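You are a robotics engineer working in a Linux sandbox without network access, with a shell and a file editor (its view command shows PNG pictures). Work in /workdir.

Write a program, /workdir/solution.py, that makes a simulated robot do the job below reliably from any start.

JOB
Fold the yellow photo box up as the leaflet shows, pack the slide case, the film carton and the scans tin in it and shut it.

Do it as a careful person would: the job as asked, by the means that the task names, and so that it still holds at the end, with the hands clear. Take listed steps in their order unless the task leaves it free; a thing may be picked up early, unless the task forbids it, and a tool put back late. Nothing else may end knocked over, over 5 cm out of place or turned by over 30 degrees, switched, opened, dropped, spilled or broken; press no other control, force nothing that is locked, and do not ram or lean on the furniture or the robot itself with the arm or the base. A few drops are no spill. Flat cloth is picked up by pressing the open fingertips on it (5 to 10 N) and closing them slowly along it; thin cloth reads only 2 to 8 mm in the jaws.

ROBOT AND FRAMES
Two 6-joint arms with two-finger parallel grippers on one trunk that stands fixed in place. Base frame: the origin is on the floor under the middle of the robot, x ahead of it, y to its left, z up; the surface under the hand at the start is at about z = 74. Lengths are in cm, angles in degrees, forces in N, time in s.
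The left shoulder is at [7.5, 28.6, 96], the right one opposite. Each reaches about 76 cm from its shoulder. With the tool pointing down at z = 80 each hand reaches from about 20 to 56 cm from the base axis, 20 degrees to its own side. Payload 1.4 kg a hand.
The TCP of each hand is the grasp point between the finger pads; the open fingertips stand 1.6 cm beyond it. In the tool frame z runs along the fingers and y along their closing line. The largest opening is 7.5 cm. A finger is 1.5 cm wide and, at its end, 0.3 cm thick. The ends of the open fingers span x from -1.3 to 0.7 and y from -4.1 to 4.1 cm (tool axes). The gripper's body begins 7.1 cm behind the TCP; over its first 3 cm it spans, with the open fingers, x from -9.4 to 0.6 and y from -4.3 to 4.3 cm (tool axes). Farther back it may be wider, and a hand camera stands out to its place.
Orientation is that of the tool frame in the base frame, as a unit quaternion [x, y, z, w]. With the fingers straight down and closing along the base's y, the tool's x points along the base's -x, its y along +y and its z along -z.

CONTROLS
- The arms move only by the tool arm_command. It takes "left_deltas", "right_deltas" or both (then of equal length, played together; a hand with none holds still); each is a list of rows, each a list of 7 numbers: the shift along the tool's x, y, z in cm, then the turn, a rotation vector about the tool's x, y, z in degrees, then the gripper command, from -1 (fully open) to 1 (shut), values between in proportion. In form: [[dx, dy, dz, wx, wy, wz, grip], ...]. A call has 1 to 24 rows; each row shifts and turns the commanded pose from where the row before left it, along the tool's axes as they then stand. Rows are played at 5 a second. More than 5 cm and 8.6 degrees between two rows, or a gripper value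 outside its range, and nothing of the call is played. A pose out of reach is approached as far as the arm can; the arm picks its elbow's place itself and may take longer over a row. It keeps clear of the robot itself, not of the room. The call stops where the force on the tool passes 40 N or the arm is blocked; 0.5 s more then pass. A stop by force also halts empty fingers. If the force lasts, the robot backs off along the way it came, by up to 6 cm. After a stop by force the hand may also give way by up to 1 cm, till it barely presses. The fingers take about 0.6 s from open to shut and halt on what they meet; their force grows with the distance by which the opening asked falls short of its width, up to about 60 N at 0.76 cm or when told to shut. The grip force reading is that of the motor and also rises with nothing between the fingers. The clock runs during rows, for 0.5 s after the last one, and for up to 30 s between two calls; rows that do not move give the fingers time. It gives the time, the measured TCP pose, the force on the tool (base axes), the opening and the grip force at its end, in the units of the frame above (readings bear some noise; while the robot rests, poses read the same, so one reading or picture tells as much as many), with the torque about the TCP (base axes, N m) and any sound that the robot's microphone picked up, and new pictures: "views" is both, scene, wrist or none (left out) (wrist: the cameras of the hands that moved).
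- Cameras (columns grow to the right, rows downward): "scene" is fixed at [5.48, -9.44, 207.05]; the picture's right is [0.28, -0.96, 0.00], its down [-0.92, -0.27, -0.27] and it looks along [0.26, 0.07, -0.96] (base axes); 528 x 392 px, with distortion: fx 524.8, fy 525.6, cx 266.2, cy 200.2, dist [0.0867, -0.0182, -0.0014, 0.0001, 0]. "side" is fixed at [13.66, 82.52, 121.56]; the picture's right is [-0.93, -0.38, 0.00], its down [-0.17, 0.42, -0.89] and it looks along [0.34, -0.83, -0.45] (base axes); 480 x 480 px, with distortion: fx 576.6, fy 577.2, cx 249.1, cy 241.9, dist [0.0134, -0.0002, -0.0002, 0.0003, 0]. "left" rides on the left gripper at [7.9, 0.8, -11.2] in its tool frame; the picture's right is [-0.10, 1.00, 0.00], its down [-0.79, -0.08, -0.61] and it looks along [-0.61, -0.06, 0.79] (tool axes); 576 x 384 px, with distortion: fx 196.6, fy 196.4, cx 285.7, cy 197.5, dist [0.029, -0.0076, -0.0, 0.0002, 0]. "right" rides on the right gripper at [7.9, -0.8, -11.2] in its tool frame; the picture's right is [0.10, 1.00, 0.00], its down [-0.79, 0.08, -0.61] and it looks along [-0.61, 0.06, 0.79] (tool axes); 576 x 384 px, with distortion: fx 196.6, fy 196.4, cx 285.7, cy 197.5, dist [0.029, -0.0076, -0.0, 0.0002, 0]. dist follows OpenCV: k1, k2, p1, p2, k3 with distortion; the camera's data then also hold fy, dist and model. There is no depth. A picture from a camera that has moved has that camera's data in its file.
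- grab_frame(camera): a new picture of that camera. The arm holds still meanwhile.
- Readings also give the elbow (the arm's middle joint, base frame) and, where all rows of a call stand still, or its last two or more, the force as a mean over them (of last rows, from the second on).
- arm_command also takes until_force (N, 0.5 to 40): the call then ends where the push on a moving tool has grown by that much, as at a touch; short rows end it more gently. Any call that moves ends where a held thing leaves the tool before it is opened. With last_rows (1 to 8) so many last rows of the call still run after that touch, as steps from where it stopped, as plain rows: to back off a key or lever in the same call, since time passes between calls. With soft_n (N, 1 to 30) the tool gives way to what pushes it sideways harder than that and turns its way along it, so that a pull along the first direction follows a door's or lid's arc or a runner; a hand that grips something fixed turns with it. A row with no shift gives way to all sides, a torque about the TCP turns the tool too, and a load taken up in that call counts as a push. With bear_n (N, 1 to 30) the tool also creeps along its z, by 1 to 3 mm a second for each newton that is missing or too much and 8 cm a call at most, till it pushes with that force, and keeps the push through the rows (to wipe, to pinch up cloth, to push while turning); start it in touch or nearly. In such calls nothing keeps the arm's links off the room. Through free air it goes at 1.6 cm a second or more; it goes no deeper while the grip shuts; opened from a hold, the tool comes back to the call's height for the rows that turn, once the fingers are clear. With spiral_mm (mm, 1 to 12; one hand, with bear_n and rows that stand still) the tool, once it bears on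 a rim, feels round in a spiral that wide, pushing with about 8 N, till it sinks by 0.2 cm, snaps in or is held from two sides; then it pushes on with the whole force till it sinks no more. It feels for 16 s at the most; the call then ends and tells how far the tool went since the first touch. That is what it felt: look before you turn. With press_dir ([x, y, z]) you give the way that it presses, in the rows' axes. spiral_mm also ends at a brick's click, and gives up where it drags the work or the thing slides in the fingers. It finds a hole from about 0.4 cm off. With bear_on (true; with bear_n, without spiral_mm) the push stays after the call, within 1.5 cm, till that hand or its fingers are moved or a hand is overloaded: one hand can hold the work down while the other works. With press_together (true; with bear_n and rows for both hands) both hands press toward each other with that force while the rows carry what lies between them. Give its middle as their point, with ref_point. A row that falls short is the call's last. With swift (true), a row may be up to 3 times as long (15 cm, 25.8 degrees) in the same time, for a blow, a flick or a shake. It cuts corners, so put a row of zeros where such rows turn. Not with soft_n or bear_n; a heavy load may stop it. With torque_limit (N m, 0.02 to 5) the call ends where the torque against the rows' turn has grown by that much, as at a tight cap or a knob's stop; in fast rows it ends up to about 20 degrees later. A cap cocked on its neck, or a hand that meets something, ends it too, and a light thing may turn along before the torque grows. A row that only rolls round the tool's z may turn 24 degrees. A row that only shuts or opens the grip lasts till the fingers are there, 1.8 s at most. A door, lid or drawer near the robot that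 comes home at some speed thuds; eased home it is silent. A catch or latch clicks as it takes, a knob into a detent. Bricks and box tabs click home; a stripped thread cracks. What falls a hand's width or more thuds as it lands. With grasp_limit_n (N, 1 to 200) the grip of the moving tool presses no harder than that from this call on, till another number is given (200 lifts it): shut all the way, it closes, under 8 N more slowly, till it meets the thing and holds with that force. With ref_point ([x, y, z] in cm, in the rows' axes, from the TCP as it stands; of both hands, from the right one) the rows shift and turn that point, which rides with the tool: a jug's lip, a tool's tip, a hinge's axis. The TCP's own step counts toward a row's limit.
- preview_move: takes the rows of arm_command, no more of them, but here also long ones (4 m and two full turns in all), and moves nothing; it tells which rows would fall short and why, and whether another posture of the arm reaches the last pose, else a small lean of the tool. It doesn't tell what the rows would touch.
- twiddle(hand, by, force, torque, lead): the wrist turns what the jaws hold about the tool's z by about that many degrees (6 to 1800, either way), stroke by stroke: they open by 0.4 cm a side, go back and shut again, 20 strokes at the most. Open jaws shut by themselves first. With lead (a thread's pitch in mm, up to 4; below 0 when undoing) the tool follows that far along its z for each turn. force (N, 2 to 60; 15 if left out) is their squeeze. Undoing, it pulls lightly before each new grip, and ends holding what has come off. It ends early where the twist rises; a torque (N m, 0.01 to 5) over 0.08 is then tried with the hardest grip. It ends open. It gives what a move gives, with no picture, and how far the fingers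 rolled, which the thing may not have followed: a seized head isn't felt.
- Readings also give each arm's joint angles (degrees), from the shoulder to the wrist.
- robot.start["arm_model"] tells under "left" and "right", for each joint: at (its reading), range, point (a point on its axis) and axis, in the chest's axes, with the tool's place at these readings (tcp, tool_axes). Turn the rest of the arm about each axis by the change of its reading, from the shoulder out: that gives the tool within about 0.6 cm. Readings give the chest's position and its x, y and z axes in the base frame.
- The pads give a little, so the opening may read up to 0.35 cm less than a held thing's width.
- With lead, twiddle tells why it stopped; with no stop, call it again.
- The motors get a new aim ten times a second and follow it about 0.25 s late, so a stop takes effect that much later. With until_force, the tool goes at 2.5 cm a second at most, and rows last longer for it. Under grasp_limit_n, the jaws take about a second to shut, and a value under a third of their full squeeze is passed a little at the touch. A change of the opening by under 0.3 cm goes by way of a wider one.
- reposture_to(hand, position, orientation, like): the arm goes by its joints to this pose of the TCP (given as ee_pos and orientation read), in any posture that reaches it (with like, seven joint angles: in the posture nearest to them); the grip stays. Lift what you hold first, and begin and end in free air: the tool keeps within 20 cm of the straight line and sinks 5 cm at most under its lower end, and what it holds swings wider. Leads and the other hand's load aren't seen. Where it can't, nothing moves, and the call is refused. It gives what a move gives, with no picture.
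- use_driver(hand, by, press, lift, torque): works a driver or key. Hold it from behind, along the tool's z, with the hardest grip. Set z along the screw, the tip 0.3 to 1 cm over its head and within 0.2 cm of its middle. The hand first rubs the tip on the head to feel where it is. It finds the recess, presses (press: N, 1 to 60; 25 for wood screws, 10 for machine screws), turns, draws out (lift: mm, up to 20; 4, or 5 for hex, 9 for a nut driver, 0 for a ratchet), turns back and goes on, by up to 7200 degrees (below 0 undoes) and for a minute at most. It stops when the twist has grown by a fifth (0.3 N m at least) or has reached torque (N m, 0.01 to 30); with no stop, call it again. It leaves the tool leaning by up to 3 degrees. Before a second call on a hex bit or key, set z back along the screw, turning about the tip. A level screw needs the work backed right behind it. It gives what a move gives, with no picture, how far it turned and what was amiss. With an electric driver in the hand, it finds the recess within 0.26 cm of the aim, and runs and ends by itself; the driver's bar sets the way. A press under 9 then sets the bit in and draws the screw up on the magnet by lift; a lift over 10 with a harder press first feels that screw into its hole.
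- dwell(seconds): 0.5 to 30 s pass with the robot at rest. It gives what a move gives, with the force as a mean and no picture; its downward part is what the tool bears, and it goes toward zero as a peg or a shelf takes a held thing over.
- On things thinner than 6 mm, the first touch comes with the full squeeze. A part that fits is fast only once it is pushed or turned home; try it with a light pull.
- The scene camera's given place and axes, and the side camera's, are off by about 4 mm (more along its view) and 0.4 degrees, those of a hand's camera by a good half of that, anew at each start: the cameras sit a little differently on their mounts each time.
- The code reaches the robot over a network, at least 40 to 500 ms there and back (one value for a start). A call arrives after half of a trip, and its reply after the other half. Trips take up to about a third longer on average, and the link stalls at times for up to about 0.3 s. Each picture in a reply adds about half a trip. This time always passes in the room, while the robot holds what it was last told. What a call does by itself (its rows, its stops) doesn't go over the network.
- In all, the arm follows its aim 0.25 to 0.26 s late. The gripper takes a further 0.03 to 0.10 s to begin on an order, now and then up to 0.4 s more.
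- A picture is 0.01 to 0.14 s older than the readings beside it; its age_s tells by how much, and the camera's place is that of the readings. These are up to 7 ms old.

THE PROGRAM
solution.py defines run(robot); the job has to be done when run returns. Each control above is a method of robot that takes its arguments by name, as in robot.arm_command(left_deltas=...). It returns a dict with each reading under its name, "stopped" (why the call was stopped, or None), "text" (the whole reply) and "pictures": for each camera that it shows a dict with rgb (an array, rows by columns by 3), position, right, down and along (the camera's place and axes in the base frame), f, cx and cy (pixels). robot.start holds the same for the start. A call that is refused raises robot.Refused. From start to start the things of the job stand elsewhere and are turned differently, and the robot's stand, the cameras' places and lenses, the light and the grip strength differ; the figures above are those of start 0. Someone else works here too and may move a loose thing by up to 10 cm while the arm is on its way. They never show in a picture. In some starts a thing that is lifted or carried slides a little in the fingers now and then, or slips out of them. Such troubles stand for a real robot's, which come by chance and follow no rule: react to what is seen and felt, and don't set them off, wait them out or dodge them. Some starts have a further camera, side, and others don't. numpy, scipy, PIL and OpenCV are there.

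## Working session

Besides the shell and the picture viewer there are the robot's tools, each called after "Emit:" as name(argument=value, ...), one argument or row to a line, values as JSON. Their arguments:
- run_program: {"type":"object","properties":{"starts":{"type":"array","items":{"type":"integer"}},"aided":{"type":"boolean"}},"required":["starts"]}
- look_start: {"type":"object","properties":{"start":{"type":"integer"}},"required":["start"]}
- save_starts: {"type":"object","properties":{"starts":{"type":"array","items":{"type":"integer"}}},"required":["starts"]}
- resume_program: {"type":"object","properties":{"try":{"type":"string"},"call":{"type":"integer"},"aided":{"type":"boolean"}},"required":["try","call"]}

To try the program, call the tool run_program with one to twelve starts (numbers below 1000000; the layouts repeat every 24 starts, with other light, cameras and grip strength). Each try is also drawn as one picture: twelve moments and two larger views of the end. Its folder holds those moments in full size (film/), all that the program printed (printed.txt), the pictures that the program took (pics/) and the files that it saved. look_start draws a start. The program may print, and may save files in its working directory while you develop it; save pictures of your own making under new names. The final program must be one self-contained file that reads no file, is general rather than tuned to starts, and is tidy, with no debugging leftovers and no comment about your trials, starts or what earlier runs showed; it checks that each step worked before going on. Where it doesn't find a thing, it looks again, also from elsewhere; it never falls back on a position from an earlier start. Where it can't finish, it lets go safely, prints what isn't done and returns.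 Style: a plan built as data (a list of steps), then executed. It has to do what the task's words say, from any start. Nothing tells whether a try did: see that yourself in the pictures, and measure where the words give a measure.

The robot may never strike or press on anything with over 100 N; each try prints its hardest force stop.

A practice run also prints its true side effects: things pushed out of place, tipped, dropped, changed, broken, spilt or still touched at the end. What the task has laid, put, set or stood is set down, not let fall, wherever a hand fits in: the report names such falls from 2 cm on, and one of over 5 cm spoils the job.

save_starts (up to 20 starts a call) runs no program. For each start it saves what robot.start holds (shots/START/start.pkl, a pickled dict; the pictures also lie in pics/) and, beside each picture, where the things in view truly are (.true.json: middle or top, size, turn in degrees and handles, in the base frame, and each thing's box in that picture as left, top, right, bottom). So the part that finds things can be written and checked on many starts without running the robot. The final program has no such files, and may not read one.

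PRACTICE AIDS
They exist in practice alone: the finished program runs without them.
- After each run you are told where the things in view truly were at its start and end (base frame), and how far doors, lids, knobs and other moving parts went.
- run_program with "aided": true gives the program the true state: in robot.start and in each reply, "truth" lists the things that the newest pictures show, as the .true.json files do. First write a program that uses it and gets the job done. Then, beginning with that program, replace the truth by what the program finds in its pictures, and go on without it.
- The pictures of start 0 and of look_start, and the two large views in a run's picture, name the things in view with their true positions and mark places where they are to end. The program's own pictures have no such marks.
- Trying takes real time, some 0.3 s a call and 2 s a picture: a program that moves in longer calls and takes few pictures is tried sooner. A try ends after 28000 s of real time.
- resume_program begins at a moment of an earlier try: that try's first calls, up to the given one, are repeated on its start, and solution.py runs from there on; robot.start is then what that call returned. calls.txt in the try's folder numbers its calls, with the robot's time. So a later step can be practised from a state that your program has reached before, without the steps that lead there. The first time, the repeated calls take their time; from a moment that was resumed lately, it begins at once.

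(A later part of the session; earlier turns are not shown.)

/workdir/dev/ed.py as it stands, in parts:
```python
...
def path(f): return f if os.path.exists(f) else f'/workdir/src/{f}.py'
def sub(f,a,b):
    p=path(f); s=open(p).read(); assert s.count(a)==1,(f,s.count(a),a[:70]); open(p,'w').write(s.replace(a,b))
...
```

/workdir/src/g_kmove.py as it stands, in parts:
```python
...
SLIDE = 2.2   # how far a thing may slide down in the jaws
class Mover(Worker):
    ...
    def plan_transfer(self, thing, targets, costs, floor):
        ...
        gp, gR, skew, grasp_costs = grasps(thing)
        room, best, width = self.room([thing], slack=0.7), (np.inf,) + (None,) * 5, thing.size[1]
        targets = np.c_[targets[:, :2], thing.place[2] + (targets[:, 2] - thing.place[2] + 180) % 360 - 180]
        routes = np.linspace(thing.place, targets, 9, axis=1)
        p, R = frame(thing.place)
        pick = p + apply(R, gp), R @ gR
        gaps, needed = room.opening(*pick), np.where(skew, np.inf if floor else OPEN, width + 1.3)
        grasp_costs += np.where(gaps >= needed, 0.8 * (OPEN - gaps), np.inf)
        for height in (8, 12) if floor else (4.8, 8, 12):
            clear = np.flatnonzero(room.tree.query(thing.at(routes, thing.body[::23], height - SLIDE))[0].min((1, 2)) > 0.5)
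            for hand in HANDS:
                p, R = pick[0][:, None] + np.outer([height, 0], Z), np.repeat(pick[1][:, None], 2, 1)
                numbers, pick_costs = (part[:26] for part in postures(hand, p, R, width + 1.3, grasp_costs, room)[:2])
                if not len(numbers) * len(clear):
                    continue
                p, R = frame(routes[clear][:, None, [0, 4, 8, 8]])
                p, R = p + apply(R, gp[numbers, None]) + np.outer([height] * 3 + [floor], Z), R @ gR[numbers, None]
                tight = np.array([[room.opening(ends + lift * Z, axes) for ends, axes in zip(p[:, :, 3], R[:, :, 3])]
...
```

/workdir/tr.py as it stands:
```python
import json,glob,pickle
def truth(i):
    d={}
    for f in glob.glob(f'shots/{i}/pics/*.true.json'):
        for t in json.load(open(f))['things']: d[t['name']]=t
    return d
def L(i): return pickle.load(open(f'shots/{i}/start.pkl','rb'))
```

```bash
cd /workdir; python3 - <<'E'
import sys; sys.path.insert(0,'dev')
from ed import sub,cut
f='src/g_kmove.py'
sub(f,"for height in (8, 12) if floor else (4.8, 8, 12):","for height in (8.3, 12) if floor else (4.8, 8.3, 12):")
sub(f,"height - SLIDE))[0].min((1, 2)) > 0.5)","height - SLIDE))[0].min((1, 2)) > 0.9)")
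E
awk 'length>128{print FILENAME": "FNR}' src/*.py; grep -n "decide" dev/mock.py; grep -h RECOVER runs/058*/log.txt | sort | uniq -c; python3 /tmp/tg2.py runs/058_start* | tail -20
```

```text
57:def decide(s,v,g):
60:Belief.decide=decide
     14 * RECOVER ['the box was not seen']
      9 * RECOVER ['the film carton cannot be taken']
      2 * RECOVER ['the film carton is not where it was']
      1 * RECOVER ['the flap does not go in']
      1 * RECOVER ['the jaws have not taken the scans tin well']
      1 * RECOVER ['the left side does not stay up']
      1 * RECOVER ['the lid does not stay shut']
      1 * RECOVER ['the scans tin is not where it was']
      2 * RECOVER ['the scans tin slipped out of the jaws']
      1 * RECOVER ['the slide case is not where it was']
      1 * RECOVER ['the slide case slipped out of the jaws']
058_start100 
058_start102 left side up cmd 2.3 rd 2.1; turn the left back ear in cmd 2.4 rd 2.2; roll the inner wall over the ears cmd 2.4 rd 2.4; left wing up cmd 2.2 rd 1.9; right wing up cmd 1.8 rd 2.9; flap up cmd 0.8 rd 1.5; pack the scans tin cmd 2.1 rd 2.1
058_start106 right side up cmd 0.8 rd 2.2; left side up cmd 1.3 rd 1.1; pack the scans tin cmd 1.0 rd 0.9
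058_start107 
058_start113 left side up cmd 2.1 rd 2.0; left wing up cmd 2.0 rd 2.0; flap up cmd 2.0 rd 4.5
058_start115 right side up cmd 2.4 rd 4.2; left wing up cmd 2.2 rd 1.9; pack the film carton cmd 1.3 rd 1.3
058_start116 right side up cmd 1.0 rd 1.5; left wing up cmd 0.1 rd -0.2; right wing up cmd 1.9 rd 2.1; flap up cmd 0.9 rd 1.2
058_start119 left side up cmd 2.4 rd 2.2; turn the left front ear in cmd 2.4 rd 2.2; left wing up cmd 0.7 rd 0.5
058_start133 turn the left back ear in cmd 1.4 rd 1.0; roll the inner wall over the ears cmd 1.2 rd 1.4; left wing up cmd 1.5 rd 1.4
058_start166 right side up cmd 2.3 rd 3.5; roll the inner wall over the ears cmd 1.0 rd 1.3; left wing up cmd 1.2 rd 1.1; flap up cmd 2.5 rd 2.4; pack the film carton cmd 0.3 rd 0.3
058_start98 roll the inner wall over the ears cmd 2.5 rd 2.5; left wing up cmd 1.2 rd 1.0
058_start99 
```

```bash
cd /workdir; cat dev/mock.py | head -90; cat dev/mockall.sh; cat mk.sh
```

```text
# kinematic mock of the whole job: mock.py START [v]
import sys,os,time,traceback
sys.path.insert(0,'.')
from tr import *
import glob as G
exec(''.join(open(f).read() for f in sorted(G.glob('src/[a-h]_*.py'))))
np.set_printoptions(suppress=True,precision=1,linewidth=200)
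i=int(sys.argv[1]); V=len(sys.argv)>2; st=L(i); TR=truth(i)
class Mock:
    Refused=RuntimeError
    def __init__(s): s.start=st; s.s={k:v for k,v in st.items()}; s.s['text']=''; s.s['stopped']=None; s.n=0; s.width=0
    def out(s): s.n+=1; return dict(s.s)
    def arm_command(s,left_deltas=None,right_deltas=None,**k):
        for h,rows in (('left',left_deltas),('right',right_deltas)):
            if not rows: continue
            assert len(rows)<=24
            p=np.array(s.s[h+'_ee_pos']);R=Rotation.from_quat(s.s[h+'_orientation']).as_matrix()
            for r in rows:
                assert norm(np.array(r[:3]))<=5 and norm(np.array(r[3:6]))<=8.6 and abs(r[6])<=1 and all(type(v)==float for v in r),r
                p=p+R@r[:3];R=R@turn(r[3:6])
            s.s[h+'_ee_pos']=list(p); s.s[h+'_orientation']=list(Rotation.from_matrix(R).as_quat())
            s.s[h+'_finger_gap']=max((1-r[6])*3.75,s.width)
        s.s['time_s']+=.7+.2*len(left_deltas or right_deltas); s.s['heard']='click' if 1 else None
        return s.out()
    def reposture_to(s,hand,position,orientation):
        s.s[hand+'_ee_pos']=list(position); s.s[hand+'_orientation']=list(orientation); s.s['time_s']+=2.5; return s.out()
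    def grab_frame(s,camera): return s.out()
    def dwell(s,seconds): s.s['time_s']+=seconds; return s.out()
M=Mock(); W={}
def f1(v): return '['+' '.join(f'{x:.0f}' for x in v)+']'
def say(*a): print(*a,end='\n' if V else ' ',flush=True)
def survey(s):
    views=[s.view(n) for n in ('left','right','scene')]
    b=TR['yellow photo box']; s.belief.expect('box',[*b['centre'][:2],b['yaw']],[.1]*3)
    s.table=find_table(views[2],s.belief['box']); p,R=s.belief.box(); card=p+s.card(parts=['face'])[::3]@R.T
    for v in views: v.hide(card,np.full(len(card),3.0))
    s.leaflet=find_leaflet(views,s.table,p) if i!=13 else np.array([53.3,10,6.2]); s.views=views
    for h in HANDS: s.arms.swing(h,PARK[h])
    for t in s.things:
        T=TR.get(t.name)
        W[t]=np.array([*T['centre'][:2],T['yaw']]) if T else np.array([30.,-30+9*s.things.index(t),0]); t.place=W[t]
    say(f'#{i}',f1(s.belief['box']),*[f1(t.place) for t in s.things if V])
    Worker.view=lambda s,n:None
Worker.survey=survey
def look(s,n,*h):
    for k in h: s.belief.expect(k,s.belief[k][0]+(15 if s.belief[k][0]>60 and 'wall' not in k and 'ear' not in k else -12 if k=='inner wall' and s.belief[k][0]>25 else 0))
    for k in HINGES:
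        if 'side' in k and s.belief[k][0]>79: s.belief.expect(k,84)
        if 'wing' in k and s.belief[k][0]>88: s.belief.expect(k,92)
Worker.look=look
def watch(s,v):
    for t in s.things:
        if t.packed is None: t.place=W[t]
Worker.watch=watch
def spot(s,h,t): W[t]=t.place; M.width=t.size[1]-.1 if M.width==0 and not getattr(t,'up',0) else 0; t.up=bool(M.width)
Mover.spot=spot
def decide(s,v,g):
    for k,a in g[0].items(): s.expect(k,a)
    return 0
Belief.decide=decide
def wrap(K,n,pre=None,post=None):
    f=getattr(K,n)
    def g(s,*a,**k):
        t=time.time()
        if pre: pre(s,*a)
        r=f(s,*a,**k)
        if post: post(s,r,time.time()-t,*a)
        return r
    setattr(K,n,g)
wrap(Mover,'find_place',post=lambda s,r,t,steps:say(f'<{steps[0].words}> place',f1(r),f'{t:.0f}s'))
wrap(Mover,'carry',post=lambda s,r,t,p:say('c' if norm(p-s.belief['box'])<.1 else 'c'+f1(s.belief['box'])))
def dr(s,spots,way,what):
    say('DRAG',what if what=='box' else what.name[:5],f1(way))
    if what!='box': W[what]=W[what]+way
wrap(Mover,'drag',pre=dr)
wrap(Mover,'plan_transfer',post=lambda s,r,t,th,tg,c,fl:say(('P' if fl else 'A')+th.name[:2]+str(r[0])[0]+(f1(r[2][:2]) if r[0] and not fl else '')+('h' if r[3]==12 else '')))
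LAST=[]
def _fi(s,*a): Exception.__init__(s,*a); LAST.append(a[0])
Failed.__init__=_fi
wrap(Worker,'recover',pre=lambda s:say('RECOVER',LAST[-1:]))
if V: wrap(Worker,'within_reach',post=lambda s,r,t,k:say('   cost %.1f'%r[0],r[1],f'{t:.1f}s'))
def rl(s,steps):
    k=steps[0].stroke
    if V: say('reloc',steps[0].words,f1(s.belief['box']),s.consider(k,s.belief.box(),s.things)[0],[s.consider(k,s.belief.box(),[u for u in s.things if u is not t])[0] for t in s.things],s.supported(k,s.belief['box']),*[f1(t.place) for t in s.things],s.holding)
wrap(Mover,'relocate',pre=rl)
co=carry_out
def carry_out(job,steps):
    if V: say('==',steps[0].words,M.s['time_s'])
    co(job,steps)
t0=time.time()
#!/bin/bash
mkdir -p /tmp/mock; echo ${@:-$(seq 0 23)} | tr ' ' '\n' | OMP_NUM_THREADS=1 OPENBLAS_NUM_THREADS=1 xargs -P2 -I{} sh -c 'timeout 280 python3 dev/mock.py {} > /tmp/mock/{}.txt 2>&1'
for i in ${@:-$(seq 0 23)}; do cat /tmp/mock/$i.txt | tr '\n' ' ' | sed 's/The box is folded, packed and shut./OK/; s/Not done.*lid//; s/ 0s / /g; s/fold the //g; s/turn the //g;s/ 7.3//g' | sed "s,The box.*,,; s,place ,,g; s,<\([a-z ]*\)>,<\1,g; s, right,R,g; s, left,L,g; s, 4.8,,g; s, [1-3]s , ,g; s,  *, ,g" | cut -c1-${W:-700}; echo; done
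#!/bin/bash
# mk.sh 'PYTHON LINE' [RUN CALL]...  (RUN CALL: embed the state saved at that call, for resume_program)
cat src/[a-h]_*.py dev/tap.py dev/aid.py > solution.py
x=$1; shift
if [ -n "$1" ]; then python3 - "$@" >> solution.py <<'EOP'
import glob,base64,zlib,sys
a=sys.argv[1:]
print('STATE=%r'%[base64.b64encode(zlib.compress(open(glob.glob(f'runs/{r}*/state_{c}_*.pkl')[0],'rb').read())) for r,c in zip(a[::2],a[1::2])])
EOP
fi
if [ -f "$x" ]; then cat $x; else echo "$x"; fi >> solution.py
python3 -m py_compile solution.py; rm -rf __pycache__
```

```bash
cd /workdir; sed -i 's/^    return 0$/    return True/' dev/mock.py; grep -c RECOVER runs/058*/log.txt | tr '\n' ' '; for r in $(ls -d runs/058_start* | grep -v '100\|115'); do grep -H -B4 RECOVER $r/log.txt | cut -c6-190; done; W=300 dev/mockall.sh 0 4 7 19
```

```text
runs/058_start100/log.txt:13 runs/058_start102/log.txt:0 runs/058_start106/log.txt:1 runs/058_start107/log.txt:2 runs/058_start113/log.txt:2 runs/058_start115/log.txt:11 runs/058_start116/log.txt:1 runs/058_start119/log.txt:0 runs/058_start133/log.txt:2 runs/058_start166/log.txt:2 runs/058_start98/log.txt:0 runs/058_start99/log.txt:0 058_start106/log.txt-55 r [3.4 -34.7 2.9] F[-2 1 0] g7.5 
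058_start106/log.txt-56 r [3.5 -34.8 0.5] F[0 0 1] g7.5 
058_start106/log.txt-57 r [3.5 -34.7 0.5] F[-2 0 2] g5.5 sl=45.0,-20.9,75.1,178
058_start106/log.txt-58 r [0.3 -37.5 5.3] F[-3 2 1] g3.1 !stopped in row 8 (right hand): the held thing left the tool; the commanded pose is now the measured one sl=44.9,-20.8,75.1,166
058_start106/log.txt:* RECOVER ['the slide case slipped out of the jaws']
058_start107/log.txt-134 l a0.5 I[-1.4 0.2] O[3.5 0.3] r1 F[-3 -1 19] g4.9 LS=63 B=40.2,7.2,10
058_start107/log.txt-135 l a1.0 I[-0.8 0.3] O[-0.3 0.9] r44 F[-4 2 21] g0.8 LS=131 LFE=-1 LBE=-1
058_start107/log.txt-136 l a0.1 I[-0.7 2.5] O[6.7 2.6] r1 F[-2 -2 -1] g7.5 LS=71
058_start107/log.txt-137 look left moved [-0.4 0.1 -0.0] err [-0.1 -0.4 -0.3] 114 
058_start107/log.txt:* RECOVER ['the left side does not stay up']

058_start107/log.txt-570 l a-0.0 I[-4.3 6.5] r-37 F[0 1 -2] g0.0 / [0.1 -12.7 12.2][-0 1 -1] LBE=90 RBE=90 BW=88 LID=95 FLAP=85 B=36.7,5.3,6 sl=33.0,5.2,75.4,-84 fi=39.8,9.2,76.2,-175 s
058_start107/log.txt-571 l a0.0 I[-1.5 12.2] r-38 F[1 -1 -1] g0.0 / [0.1 -12.7 12.2][1 -0 -2] 
058_start107/log.txt-574 l a-5.7 I[30.3 21.2] r-150 F[-1 -0 -2] g0.0 
058_start107/log.txt-* decide 2 BW=89 LID=90 FLAP=75 
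058_start107/log.txt:* RECOVER ['the lid does not stay shut']
058_start113/log.txt-440 r [-9.0 -33.7 0.6] F[0 -1 1] g7.5 
058_start113/log.txt-441 r [-8.9 -33.6 0.6] F[-1 -1 -0] g0.0 
058_start113/log.txt-442 r [-8.8 -33.6 0.6] F[-2 1 1] g7.5 
058_start113/log.txt-443 r [-8.8 -33.5 8.0] F[-1 1 -1] g7.5 
058_start113/log.txt:* RECOVER ['the jaws have not taken the scans tin well']

058_start113/log.txt-451 r [-4.2 -26.6 2.9] F[1 -0 1] g7.5 
058_start113/log.txt-452 r [-4.2 -26.7 0.7] F[-1 -0 2] g7.5 
058_start113/log.txt-453 r [-4.2 -26.6 0.6] F[2 -0 4] g4.8 sc=33.6,-24.7,74.9,-118
058_start113/log.txt-454 r [-3.8 -25.5 7.9] F[2 2 -1] g2.5 !stopped in row 8 (right hand): the held thing left the tool; the commanded pose is now the measured one sc=35.0,-24.2,74.9,-1
058_start113/log.txt:* RECOVER ['the scans tin slipped out of the jaws']
058_start116/log.txt-== set the right side upright call 222 t=400 LS=82 RS=69 LFE=96 RFE=95 LBE=96 RBE=88 FW=46 IW=24
058_start116/log.txt-  stance right [  3.  27.   0. 180.] left
058_start116/log.txt-225 r a0.2 I[-1.8 8.5] O[3.7 8.1] r-4 F[3 -5 0] g5.5 RBE=87
058_start116/log.txt-226 r a0.2 I[-1.8 8.5] O[3.7 8.1] r-4 F[2 -5 -0] g5.5 
058_start116/log.txt:* RECOVER ['the box was not seen']
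058_start133/log.txt-158 l a-0.0 I[-1.8 3.3] O[2.7 3.0] r-4 F[1 0 1] g4.5 
058_start133/log.txt-159 l a-0.2 I[0.1 3.1] r-5 F[-0 -0 3] g0.3 B=33.7,6.6,5
058_start133/log.txt-160 l a4.2 I[-0.5 3.1] r-5 F[-3 -1 -1] g0.3 BW=-1 B=33.9,10.9,4
058_start133/log.txt-161 l a0.2 I[-1.9 7.6] O[2.6 7.3] r-4 F[0 -0 -2] g4.5 BW=0 B=33.9,11.0,4
058_start133/log.txt:* RECOVER ['the box was not seen']

058_start133/log.txt-206 l a0.0 I[-1.7 3.3] O[2.8 2.8] r-6 F[1 -0 0] g4.5 
058_start133/log.txt-207 l a-0.2 I[0.2 2.9] r-7 F[2 1 -0] g0.3 B=34.9,4.7,10
058_start133/log.txt-208 l a0.9 I[-0.1 2.9] r-7 F[-3 -1 -1] g0.3 B=34.9,5.7,10
058_start133/log.txt-209 l a0.2 I[-1.9 7.8] O[2.5 7.3] r-7 F[-0 -0 -2] g4.5 
058_start133/log.txt:* RECOVER ['the box was not seen']
058_start166/log.txt-* things sl[49.4 23.8 -63.3]e[-0.7 -0.2 -0.3] fi[57.4 -2.1 -94.2]e[-0.5 -0.1 -0.2] sc[34.9 -7.3 0.0]e[-0.6 -0.2 -84.0]
058_start166/log.txt-* place [28 20 35] 0s
058_start166/log.txt-* aside slide case left [44.0 -16.0 -60.0] 4.8 tilt 32 skew 14
058_start166/log.txt-10 l [21.6 -10.1 5.8] F[-0 -0 1] g7.5 B=26.2,20.7,33 sl=52.5,15.0,75.1,-60 fi=57.9,-2.0,75.9,86 sc=35.5,-7.1,74.9,84
058_start166/log.txt:* RECOVER ['the slide case is not where it was']

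058_start166/log.txt-315 look right moved [0.0 -0.0 -0.0] err [-0.2 0.2 -0.1] 239 FW:57>57(44) 
058_start166/log.txt-316 r a0.0 I[-5.4 4.2] O[0.1 3.8] r-4 F[-2 4 -1] g5.5 RS=88
058_start166/log.txt-317 r a-0.0 I[-5.4 4.2] O[0.1 3.8] r-4 F[-1 4 -0] g5.5 
058_start166/log.txt-318 r a0.1 I[-3.6 8.3] O[1.8 7.9] r-4 F[-1 1 -3] g5.5 
058_start166/log.txt:* RECOVER ['the box was not seen']
#0 [34 6 -9] <left side up [40 4 -5] 10s Aslr[34 -30] c <left wing up [46 2 15] c <back wall up [37 6 0] c Pslrh Pfirh Pscrh OK calls 436 sim 860 cpu 24 

#4 [46 7 -10] <right side up [43 4 -10] Ascr[48 -36] DRAG box [-3 -3 0] c <left side up [50 8 25] c <right front ear in [44 -2 -15] 4s Aslr[56 -42] c <left wing up [54 -6 15] c <back wall up [44 4 -10] c Pslrh PfiN Afir[42 -26] Pfir Pscr OK calls 477 sim 956 cpu 21 

#7 [45 19 -4] <right side up [43 18 -5] Aslr[36 -26] Afil[40 -16] DRAG box [-2 -1 -0] c[43 18 -4] <left side up [38 4 0] 7s Afir[48 -28] Ascr[26 -30] c Pslrh Pfir Pscr OK calls 447 sim 889 cpu 17 

#19 [32 26 -20] <left side up [40 2 0] 7s Aslr[36 -28] Afir[24 -28] Ascr[48 -30] c <back wall up [37 6 0] c Pslrh Pfirh Pscr OK calls 439 sim 874 cpu 17 
```

```bash
cd /workdir; sed -n 1,60p src/c_box.py
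```

```text
# ---------------------------------------------------------------- the blank
CARD, WALL = 0.27, 5.3


class Panel:
    """A convex piece of the flat blank, hinged to its parent."""

    def __init__(self, parent, hinge, out, corners):
        self.parent = parent
        self.hinge = np.array([*hinge, CARD / 2])
        self.out = np.array([*out, 0.0])
        self.axis = np.cross(self.out, Z)
        corners = np.array([[x, y, CARD / 2] for x, y in corners])
        if np.cross(corners[1] - corners[0], corners[2] - corners[1])[2] < 0:
            corners = corners[::-1]
        self.corners = corners
        edges = np.roll(corners, -1, 0) - corners
        self.normals = unit(np.cross(edges, Z))
        rim = [(c + e * t, n) for c, e, n in zip(corners, edges, self.normals)
               for t in (np.arange(int(norm(e) / 0.4) + 1) + 0.5) / (int(norm(e) / 0.4) + 1)]
        self.rim, self.rim_normals = map(np.array, zip(*rim))
        spots = grid(np.arange(-18.9, 32, 0.7), np.arange(-13.65, 14, 0.7), CARD / 2)[:, [1, 0, 2]]
        self.face = spots[self.outside(spots) < -0.1]

    def outside(self, points):
        return (points @ self.normals.T - (self.corners * self.normals).sum(1)).max(-1)


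def make_panels():
    def strip(y0, w0, y1, w1):
        return [(-w0, y0), (w0, y0), (w1, y1), (-w1, y1)]

    panels = {
        'base': Panel(None, (0, 0), (0, 1), strip(-7.65, 8.65, 7.65, 8.65)),
        'front wall': Panel('base', (0, -7.65), (0, -1), strip(-7.65, 8.78, -12.97, 8.78)),
        'wall top': Panel('front wall', (0, -12.97), (0, -1), strip(-12.97, 8.4, -13.64, 8.4)),
        'inner wall': Panel('wall top', (0, -13.64), (0, -1), strip(-13.64, 8.4, -18.73, 8.13)),
        'back wall': Panel('base', (0, 7.65), (0, 1), strip(7.65, 8.6, 12.95, 8.6)),
        'lid': Panel('back wall', (0, 12.95), (0, 1), strip(12.95, 8.25, 27.2, 8.25)),
        'flap': Panel('lid', (0, 27.2), (0, 1), strip(27.2, 7.75, 31.75, 6.55))}
    wing = [(8.2, 13.5), (9.2, 13.8), (10.2, 14.6), (11.3, 16.1), (12.7, 18.65), (12.7, 24.9), (8.2, 26.6)]
    ear = [(9.0, 7.33), (13.8, 7.33), (13.8, 11.3), (12.75, 13.28), (9.0, 13.28)]
    for side, s in (('left', -1), ('right', 1)):
        panels[side + ' side'] = Panel('base', (8.65 * s, 0), (s, 0),
                                       [(8.65 * s, -7.33), (13.97 * s, -7.33), (13.97 * s, 7.33), (8.65 * s, 7.33)])
        panels[side + ' wing'] = Panel('lid', (8.2 * s, 21.7), (s, 0), [(x * s, y) for x, y in wing])
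        for end, e in (('front', -1), ('back', 1)):
            panels[f'{side} {end} ear'] = Panel(side + ' side', (11.3 * s, 7.33 * e), (0, e),
                                                [(x * s, y * e) for x, y in ear])
    return panels


PANELS = make_panels()


def ribbed(name):
    """Which points of a panel's rim lie on a cut across the flutes of the card."""
    panel = PANELS[name]
    beyond = panel.rim + 0.15 * panel.rim_normals
    return (abs(panel.rim_normals[:, 0]) > 0.75) & np.all([other.outside(beyond) > 0 for other in PANELS.values()], 0)
```

```bash
cd /workdir; sed -i 's/(8.3, 12) if floor else (4.8, 8.3, 12)/(8.8, 12) if floor else (4.8, 8.8, 12)/' src/g_kmove.py; W=300 dev/mockall.sh 0 4 7 19 2 5 9 12; sed -n '/def tuck(/,/def raise_front/p' src/g_lfold.py; W=200 ./st.sh 058_start133 'turn the left back' 70 | tail -50 | cut -c1-200 | head -44
```

```text
#0 [34 6 -9] <left side up [40 4 -5] 11s Aslr[34 -30] c <left wing up [46 2 15] c <back wall up [37 6 0] c Pslr Pfir Pscr OK calls 434 sim 854 cpu 23 

#4 [46 7 -10] <right side up [43 4 -10] Ascr[48 -36] DRAG box [-3 -3 0] c <left side up [50 8 25] c <right front ear in [44 -2 -15] Aslr[56 -42] c <left wing up [54 -6 15] c <back wall up [44 4 -10] c Pslr PfiN Afir[42 -26] Pfir Pscr OK calls 477 sim 955 cpu 18 

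#7 [45 19 -4] <right side up [43 18 -5] Aslr[36 -26] Afil[40 -16] DRAG box [-2 -1 -0] c[43 18 -4] <left side up [38 4 0] 11s Afir[48 -28] Ascr[26 -30] c Pslr Pfir Pscr OK calls 446 sim 888 cpu 28 

#19 [32 26 -20] <left side up [40 2 0] 10s Aslr[36 -28] Afir[24 -28] Ascr[48 -30] c <back wall up [37 6 0] c Pslr Pfir Pscr OK calls 439 sim 872 cpu 29 

#2 [40 16 10] <right front ear in [36 8 0] 13s Aslr[52 -16] Afir[38 -18] Ascr[60 -18] c Afir[50 -8] Pslr Pfir Pscr OK calls 461 sim 912 cpu 31 

#5 [41 11 -24] <left front ear in [38 4 0] 16s Aslr[30 -42] c Pslr Pfir Pscr OK calls 413 sim 823 cpu 29 

#9 [43 6 -11] <right back ear in [37 4 0] 11s Aslr[30 -30] c Pslr Pfir Pscr OK calls 416 sim 829 cpu 22 

#12 [41 12 -12] <left front ear in [36 8 0] 9s Aslr[34 -28] c Pslr Pfir Pscr OK calls sim 853 cpu 21 

    def tuck(self, name):
        """Turns an ear in, nearly onto its side wall, so that it springs back to a right angle."""
        side = PANELS[name].parent
        if self.angle(side) < 74 and max(map(self.angle, family(side)[1:])) < 15:
            self.fold(side, 79, 144)
        stroke = tuck_stroke(name, self.angle(side))
        self.take_stance(stroke)
        ways = tuck_stroke(name, self.angle(side)).ways
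        self.trace(stroke, ways[:2])
        self.trace(stroke, ways[2:10], speed=7, rest=8)
        self.trace(stroke, ways[10:], rest=1)
        self.belief.loosen('box', [0.5, 0.5, 2])
        self.belief.expect(side, self.angle(side) - 3, 6)
        self.belief.expect(name, 85, 8)
        self.look(stroke.hand, name)
        if self.angle(name) < 68:
            raise Failed(f'the {name} does not stay in')

    def nudge(self, side):
        """Sets a side wall as upright as its crease will leave it."""
        stroke = nudge_stroke(side)
        self.take_stance(stroke)
        for seconds, enough in ((0.5, 74), (25, 62)):
            stopped = self.trace(stroke, stroke.ways[:3], rest=1)
            self.arms.wait(seconds)
            self.trace(stroke, stroke.ways[3:], rest=1)
            self.belief.expect(side, 84, 3)
            self.confirm(stroke.hand)
            if self.angle(side) > enough and not stopped:
                return
        raise Failed(f'the {side} does not stand upright')

    def raise_front(self):
129 r [-4.0 -29.5 0.4] F[-1 0 3] g4.9
130 r [-19.4 -45.9 5.2] F[3 -2 -1] g4.9
131 r [-19.3 -46.0 4.6] F[-0 -0 2] g4.9
132 r [-19.4 -45.9 0.5] F[1 -0 4] g4.9
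133 r [-19.4 -45.7 0.5] F[0 -0 -0] g6.0
134 r [-19.3 -45.6 5.2] F[-1 -0 -2] g6.0 
* spot sl[28.5 -26.6 32.3]e[0.1 -0.3 0.3] fi[40.4 -25.7 61.4]e[0.0 -0.5 0.4] sc[36.0 -36.1 0.0]e[0.1 -0.5 -45.0]
  stance left [  0.   0.   0. 180.] 
137 l a-0.0 I[-1.9 7.7] O[2.6 7.4] r-4 F[1 -0 1] g4.5 
138 look left moved [0.1 -0.0 -0.0] err [-0.1 -0.1 0.2] 186 
139 l a-0.1 I[-1.9 3.3] O[2.6 3.0] r-4 F[-1 -0 1] g4.5 
140 l a-0.3 I[0.1 3.0] r-4 F[-1 1 0] g0.3 LS=85 B=35.5,13.8,23
141 l a-3.9 I[4.2 3.2] r-5 F[3 0 -0] g0.3 LS=84 B=34.1,6.4,5,z74.3,t1
142 l a0.1 I[-1.9 7.6] O[2.5 7.3] r-4 F[-1 0 -3] g4.5 B=34.1,6.4,5
143 look left moved [-0.1 -0.7 0.6] err [-0.2 -1.1 0.6] 136 
* carried [33.9 5.3 5.6]
  stance left [  0.   0.   0. 180.] 
145 l a-0.1 I[-2.1 7.7] O[2.4 7.4] r-4 F[3 1 0] g4.5 
146 look left moved [-0.1 0.4 0.1] err [-0.3 -0.7 0.7] 153 
147 l a0.1 I[-1.8 3.3] O[2.6 3.0] r-4 F[-0 0 1] g4.5 
148 l a0.0 I[0.1 3.0] r-5 F[1 1 1] g0.2 LS=85 B=33.7,6.4,5
149 l a0.3 I[-0.1 3.1] r-4 F[-3 -0 -0] g0.2 B=33.9,6.6,5
150 l a0.1 I[-1.9 7.7] O[2.6 7.4] r-4 F[0 -1 -2] g4.5 
151 look left moved [-0.2 -0.4 0.3] err [-0.1 -1.0 0.3] 150 
* carried [33.8 5.6 5.3]
* place [34 10 5] 11s
  stance left [  0.   0.   0. 180.] 
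156 l a-0.0 I[-1.9 7.8] O[2.6 7.5] r-4 F[1 1 0] g4.5 
157 look left moved [-0.0 0.0 0.1] err [-0.1 -1.0 0.4] 138 
158 l a-0.0 I[-1.8 3.3] O[2.7 3.0] r-4 F[1 0 1] g4.5 
159 l a-0.2 I[0.1 3.1] r-5 F[-0 -0 3] g0.3 B=33.7,6.6,5
160 l a4.2 I[-0.5 3.1] r-5 F[-3 -1 -1] g0.3 BW=-1 B=33.9,10.9,4
161 l a0.2 I[-1.9 7.6] O[2.6 7.3] r-4 F[0 -0 -2] g4.5 BW=0 B=33.9,11.0,4
* RECOVER ['the box was not seen']
163 l [-9.0 0.2 7.4] F[-0 -0 -1] g6.5 
164 l [-8.8 0.1 15.3] F[-1 0 -2] g6.5 
166 look scene moved [-0.3 0.9 -0.4] err [-0.2 -0.1 0.6] 413 RS:82>87(85) 
* place [36 4 10] 6s
  stance left [0. 0. 0. 0.] 
170 l a0.0 I[-2.2 7.7] O[2.3 7.5] r-2 F[-1 -1 0] g4.5 
171 look left moved [0.2 -0.2 -0.1] err [0.0 -0.4 0.5] 177 
172 l a0.0 I[-2.1 3.2] O[2.4 3.0] r-3 F[-0 -0 1] g4.5 
173 l a0.2 I[0.1 3.0] r-2 F[1 2 2] g0.3 RS=87 B=33.9,11.0,5
174 l a5.9 I[1.0 3.2] r-2 F[-3 -5 -0] g0.3 B=35.4,4.5,10
```

```bash
cd /workdir; cp -r src src_059; ./mk.sh "VERB=True"
```

```text
(no output)
```

Emit:
run_program(
  starts=[100,115,120,121,125,129,132,134,135,136,138,141],
  aided=true,
)

```text
start 100: the program ran to its end; ended at 1267 s after 599 calls; force stops 0; side effects: none; picture: runs/059_start100/film.png
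truly, at the start (base frame, cm): yellow photo box middle [46.4, 6.8, 74.1], turned -10.0 degrees; slide case middle [43.4, -26.5, 75.1], turned -178.0 degrees; yellow photo box inside top [46.4, 7.0, 74.3], turned -10.0 degrees; film carton middle [68.9, -16.6, 75.9], turned 145.0 degrees; scans tin middle [48.6, -15.7, 74.9], turned 83.0 degrees; yellow photo box left side middle [35.3, 8.9, 74.1], turned to -0.0 degrees (shut 90.0, open 0.0); yellow photo box left front ear middle [33.4, -1.2, 74.1], turned to -0.0 degrees (shut 90.0, open 0.0); yellow photo box left back ear middle [37.1, 18.9, 74.1], turned to 0.0 degrees (shut 90.0, open 0.0); yellow photo box inner wall middle [43.5, -9.2, 74.1], turned to -0.0 degrees (shut 90.0, open 0.0); yellow photo box wall top middle [44.0, -6.3, 74.1], turned to -0.0 degrees (shut 90.0, open 0.0); yellow photo box front wall middle [44.5, -3.3, 74.1], turned to -0.0 degrees (shut 90.0, open 0.0); yellow photo box back wall middle [48.3, 17.0, 74.1], turned to -0.0 degrees (shut 90.0, open 0.0); yellow photo box left lid wing middle [40.0, 28.8, 74.1], turned to 0.0 degrees (shut 90.0, open 0.0); yellow photo box lid middle [50.0, 26.6, 74.1], turned to 0.0 degrees (shut 90.0, open 0.0); yellow photo box right front ear middle [55.7, -5.3, 74.1], turned to -0.0 degrees (shut 90.0, open 0.0); yellow photo box right side middle [57.5, 4.8, 74.1], turned to -0.0 degrees (shut 90.0, open 0.0)
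truly, at the end (base frame, cm): yellow photo box middle [42.6, 3.7, 74.1], turned -9.0 degrees; slide case middle [38.8, 4.9, 75.4], turned -98.0 degrees; yellow photo box inside top [42.6, 3.9, 74.3], turned -9.0 degrees; film carton middle [46.9, 6.8, 76.2], turned 171.0 degrees; scans tin middle [45.7, 0.8, 75.2], turned -45.0 degrees; yellow photo box left back ear middle [38.0, 11.9, 76.8], turned to 89.7 degrees (shut 90.0, open 0.0); yellow photo box back wall middle [43.7, 11.4, 76.8], turned to 88.7 degrees (shut 90.0, open 0.0); yellow photo box left lid wing middle [34.6, 5.3, 77.1], turned to 92.0 degrees (shut 90.0, open 0.0); yellow photo box left side middle [34.0, 5.0, 76.8], turned to 89.6 degrees (shut 90.0, open 0.0)
truly, parts that move: yellow photo box left side turns from 90 (shut) to 0 (open) degrees: -0 at the start, -0 to 137.7 on the way, 89.6 at the end; yellow photo box left front ear turns from 90 (shut) to 0 (open) degrees: -0 at the start, -5.9 to 172 on the way, 89.6 at the end; yellow photo box left back ear turns from 90 (shut) to 0 (open) degrees: 0 at the start, -5.9 to 165.1 on the way, 89.7 at the end; yellow photo box inner wall turns from 90 (shut) to 0 (open) degrees: -0 at the start, -0 to 130.5 on the way, 101.7 at the end; yellow photo box wall top turns from 90 (shut) to 0 (open) degrees: -0 at the start, -0.9 to 80.2 on the way, 77.4 at the end; yellow photo box front wall turns from 90 (shut) to 0 (open) degrees: -0 at the start, -0.7 to 90.6 on the way, 89.6 at the end; yellow photo box back wall turns from 90 (shut) to 0 (open) degrees: -0 at the start, -1.3 to 90.5 on the way, 88.7 at the end; yellow photo box left lid wing turns from 90 (shut) to 0 (open) degrees: 0 at the start, 0 to 163.9 on the way, 92 at the end
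The box is folded, packed and shut.

start 115: the program ran to its end; ended at 890 s after 506 calls; force stops 2, the hardest at 51 N; side effects: none; picture: runs/059_start115/film.png
truly, at the start (base frame, cm): yellow photo box middle [31.5, 26.5, 74.1], turned -20.0 degrees; slide case middle [45.9, -14.9, 75.1], turned 17.0 degrees; yellow photo box inside top [31.6, 26.6, 74.3], turned -20.0 degrees; film carton middle [29.2, -4.6, 75.9], turned -76.0 degrees; scans tin middle [54.0, -3.5, 74.9], turned -31.0 degrees; yellow photo box right side middle [42.1, 22.6, 74.1], turned to -0.0 degrees (shut 90.0, open 0.0); yellow photo box right front ear middle [38.6, 12.9, 74.1], turned to -0.0 degrees (shut 90.0, open 0.0); yellow photo box front wall middle [28.0, 16.8, 74.1], turned to -0.0 degrees (shut 90.0, open 0.0); yellow photo box wall top middle [26.9, 14.0, 74.1], turned to -0.0 degrees (shut 90.0, open 0.0); yellow photo box inner wall middle [25.9, 11.2, 74.1], turned to -0.0 degrees (shut 90.0, open 0.0); yellow photo box right back ear middle [45.7, 32.2, 74.1], turned to 0.0 degrees (shut 90.0, open 0.0); yellow photo box back wall middle [35.1, 36.2, 74.1], turned to -0.0 degrees (shut 90.0, open 0.0); yellow photo box left side middle [20.9, 30.4, 74.1], turned to -0.0 degrees (shut 90.0, open 0.0); yellow photo box left front ear middle [17.4, 20.8, 74.1], turned to -0.0 degrees (shut 90.0, open 0.0); yellow photo box left back ear middle [24.5, 40.0, 74.1], turned to 0.0 degrees (shut 90.0, open 0.0); yellow photo box right lid wing middle [48.2, 42.1, 74.1], turned to 0.0 degrees (shut 90.0, open 0.0)
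truly, at the end (base frame, cm): yellow photo box middle [36.0, 4.0, 74.1], turned 8.0 degrees; slide case middle [32.3, 3.8, 75.4], turned 99.0 degrees; yellow photo box inside top [36.0, 4.1, 74.3], turned 8.0 degrees; film carton middle [38.9, 7.6, 76.2], turned -172.0 degrees; scans tin middle [39.9, 1.9, 75.2], turned 38.0 degrees; yellow photo box back wall middle [34.9, 11.6, 76.8], turned to 88.1 degrees (shut 90.0, open 0.0); yellow photo box left back ear middle [29.3, 10.2, 76.8], turned to 92.7 degrees (shut 90.0, open 0.0); yellow photo box right back ear middle [40.6, 12.1, 76.8], turned to 89.5 degrees (shut 90.0, open 0.0); leaflet middle [65.2, 33.3, 87.3], turned -75.0 degrees; yellow photo box lid middle [35.9, 4.6, 79.1], turned to 94.5 degrees (shut 90.0, open 0.0); yellow photo box left lid wing middle [27.9, 3.2, 77.1], turned to 92.0 degrees (shut 90.0, open 0.0); yellow photo box left side middle [27.5, 2.7, 76.8], turned to 89.8 degrees (shut 90.0, open 0.0)
truly, parts that move: yellow photo box right side turns from 90 (shut) to 0 (open) degrees: -0 at the start, -0 to 143 on the way, 89.7 at the end; yellow photo box right front ear turns from 90 (shut) to 0 (open) degrees: -0 at the start, -19 to 162.9 on the way, 89.6 at the end; yellow photo box front wall turns from 90 (shut) to 0 (open) degrees: -0 at the start, -0.3 to 90.6 on the way, 89.5 at the end; yellow photo box wall top turns from 90 (shut) to 0 (open) degrees: -0 at the start, -0.9 to 81.3 on the way, 80.6 at the end; yellow photo box inner wall turns from 90 (shut) to 0 (open) degrees: -0 at the start, -0 to 123.2 on the way, 98.5 at the end; yellow photo box right back ear turns from 90 (shut) to 0 (open) degrees: 0 at the start, -19 to 159.1 on the way, 89.5 at the end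; yellow photo box back wall turns from 90 (shut) to 0 (open) degrees: -0 at the start, -1 to 90.5 on the way, 88.1 at the end; yellow photo box left side turns from 90 (shut) to 0 (open) degrees: -0 at the start, -0 to 141.4 on the way, 89.8 at the end
The box is folded, packed and shut.

start 120: the program ran to its end; ended at 956 s after 503 calls; force stops 0; side effects: none; picture: runs/059_start120/film.png
truly, at the start (base frame, cm): yellow photo box middle [33.5, 5.9, 74.1], turned -9.0 degrees; slide case middle [34.4, -20.0, 75.1], turned 19.0 degrees; yellow photo box inside top [33.5, 6.1, 74.3], turned -9.0 degrees; film carton middle [58.0, -15.9, 75.9], turned 160.0 degrees; scans tin middle [49.2, -23.4, 74.9], turned 42.0 degrees; yellow photo box left side middle [22.3, 7.8, 74.1], turned to -0.0 degrees (shut 90.0, open 0.0); yellow photo box left back ear middle [24.0, 17.9, 74.1], turned to 0.0 degrees (shut 90.0, open 0.0); yellow photo box left front ear middle [20.7, -2.3, 74.1], turned to -0.0 degrees (shut 90.0, open 0.0); yellow photo box back wall middle [35.2, 16.1, 74.1], turned to -0.0 degrees (shut 90.0, open 0.0); yellow photo box front wall middle [31.8, -4.2, 74.1], turned to -0.0 degrees (shut 90.0, open 0.0); yellow photo box wall top middle [31.3, -7.2, 74.1], turned to -0.0 degrees (shut 90.0, open 0.0); yellow photo box inner wall middle [30.9, -10.1, 74.1], turned to -0.0 degrees (shut 90.0, open 0.0); yellow photo box right side middle [44.7, 4.1, 74.1], turned to -0.0 degrees (shut 90.0, open 0.0); yellow photo box right front ear middle [43.0, -6.0, 74.1], turned to -0.0 degrees (shut 90.0, open 0.0); yellow photo box left lid wing middle [26.7, 27.8, 74.1], turned to 0.0 degrees (shut 90.0, open 0.0);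 yellow photo box lid middle [36.8, 25.8, 74.1], turned to 0.0 degrees (shut 90.0, open 0.0)
truly, at the end (base frame, cm): yellow photo box middle [36.7, 5.7, 74.1], turned 3.0 degrees; slide case middle [33.1, 5.6, 75.4], turned 95.0 degrees; yellow photo box inside top [36.7, 5.8, 74.3], turned 3.0 degrees; film carton middle [39.9, 9.2, 76.2], turned -177.0 degrees; scans tin middle [40.5, 3.3, 75.2], turned 76.0 degrees; yellow photo box left back ear middle [30.6, 12.6, 76.8], turned to 91.8 degrees (shut 90.0, open 0.0); yellow photo box back wall middle [36.3, 13.4, 76.8], turned to 88.4 degrees (shut 90.0, open 0.0); yellow photo box right back ear middle [42.0, 13.3, 76.8], turned to 89.5 degrees (shut 90.0, open 0.0); yellow photo box lid middle [36.7, 6.3, 79.1], turned to 94.3 degrees (shut 90.0, open 0.0); yellow photo box left lid wing middle [28.6, 5.6, 77.1], turned to 91.9 degrees (shut 90.0, open 0.0); yellow photo box left side middle [28.1, 5.2, 76.8], turned to 89.8 degrees (shut 90.0, open 0.0)
truly, parts that move: yellow photo box left side turns from 90 (shut) to 0 (open) degrees: -0 at the start, -0 to 145.8 on the way, 89.8 at the end; yellow photo box left back ear turns from 90 (shut) to 0 (open) degrees: 0 at the start, -26.6 to 166.7 on the way, 91.8 at the end; yellow photo box left front ear turns from 90 (shut) to 0 (open) degrees: -0 at the start, -26.7 to 172 on the way, 89.6 at the end; yellow photo box back wall turns from 90 (shut) to 0 (open) degrees: -0 at the start, -1.1 to 90.5 on the way, 88.4 at the end; yellow photo box front wall turns from 90 (shut) to 0 (open) degrees: -0 at the start, -0.5 to 90.6 on the way, 89.6 at the end; yellow photo box wall top turns from 90 (shut) to 0 (open) degrees: -0 at the start, -0.9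 to 80.3 on the way, 79.1 at the end; yellow photo box inner wall turns from 90 (shut) to 0 (open) degrees: -0 at the start, -0.1 to 133.1 on the way, 100 at the end; yellow photo box right side turns from 90 (shut) to 0 (open) degrees: -0 at the start, -0 to 146.8 on the way, 89.7 at the end
The box is folded, packed and shut.

start 121: the program ran to its end; ended at 942 s after 510 calls; force stops 0; side effects: none; picture: runs/059_start121/film.png
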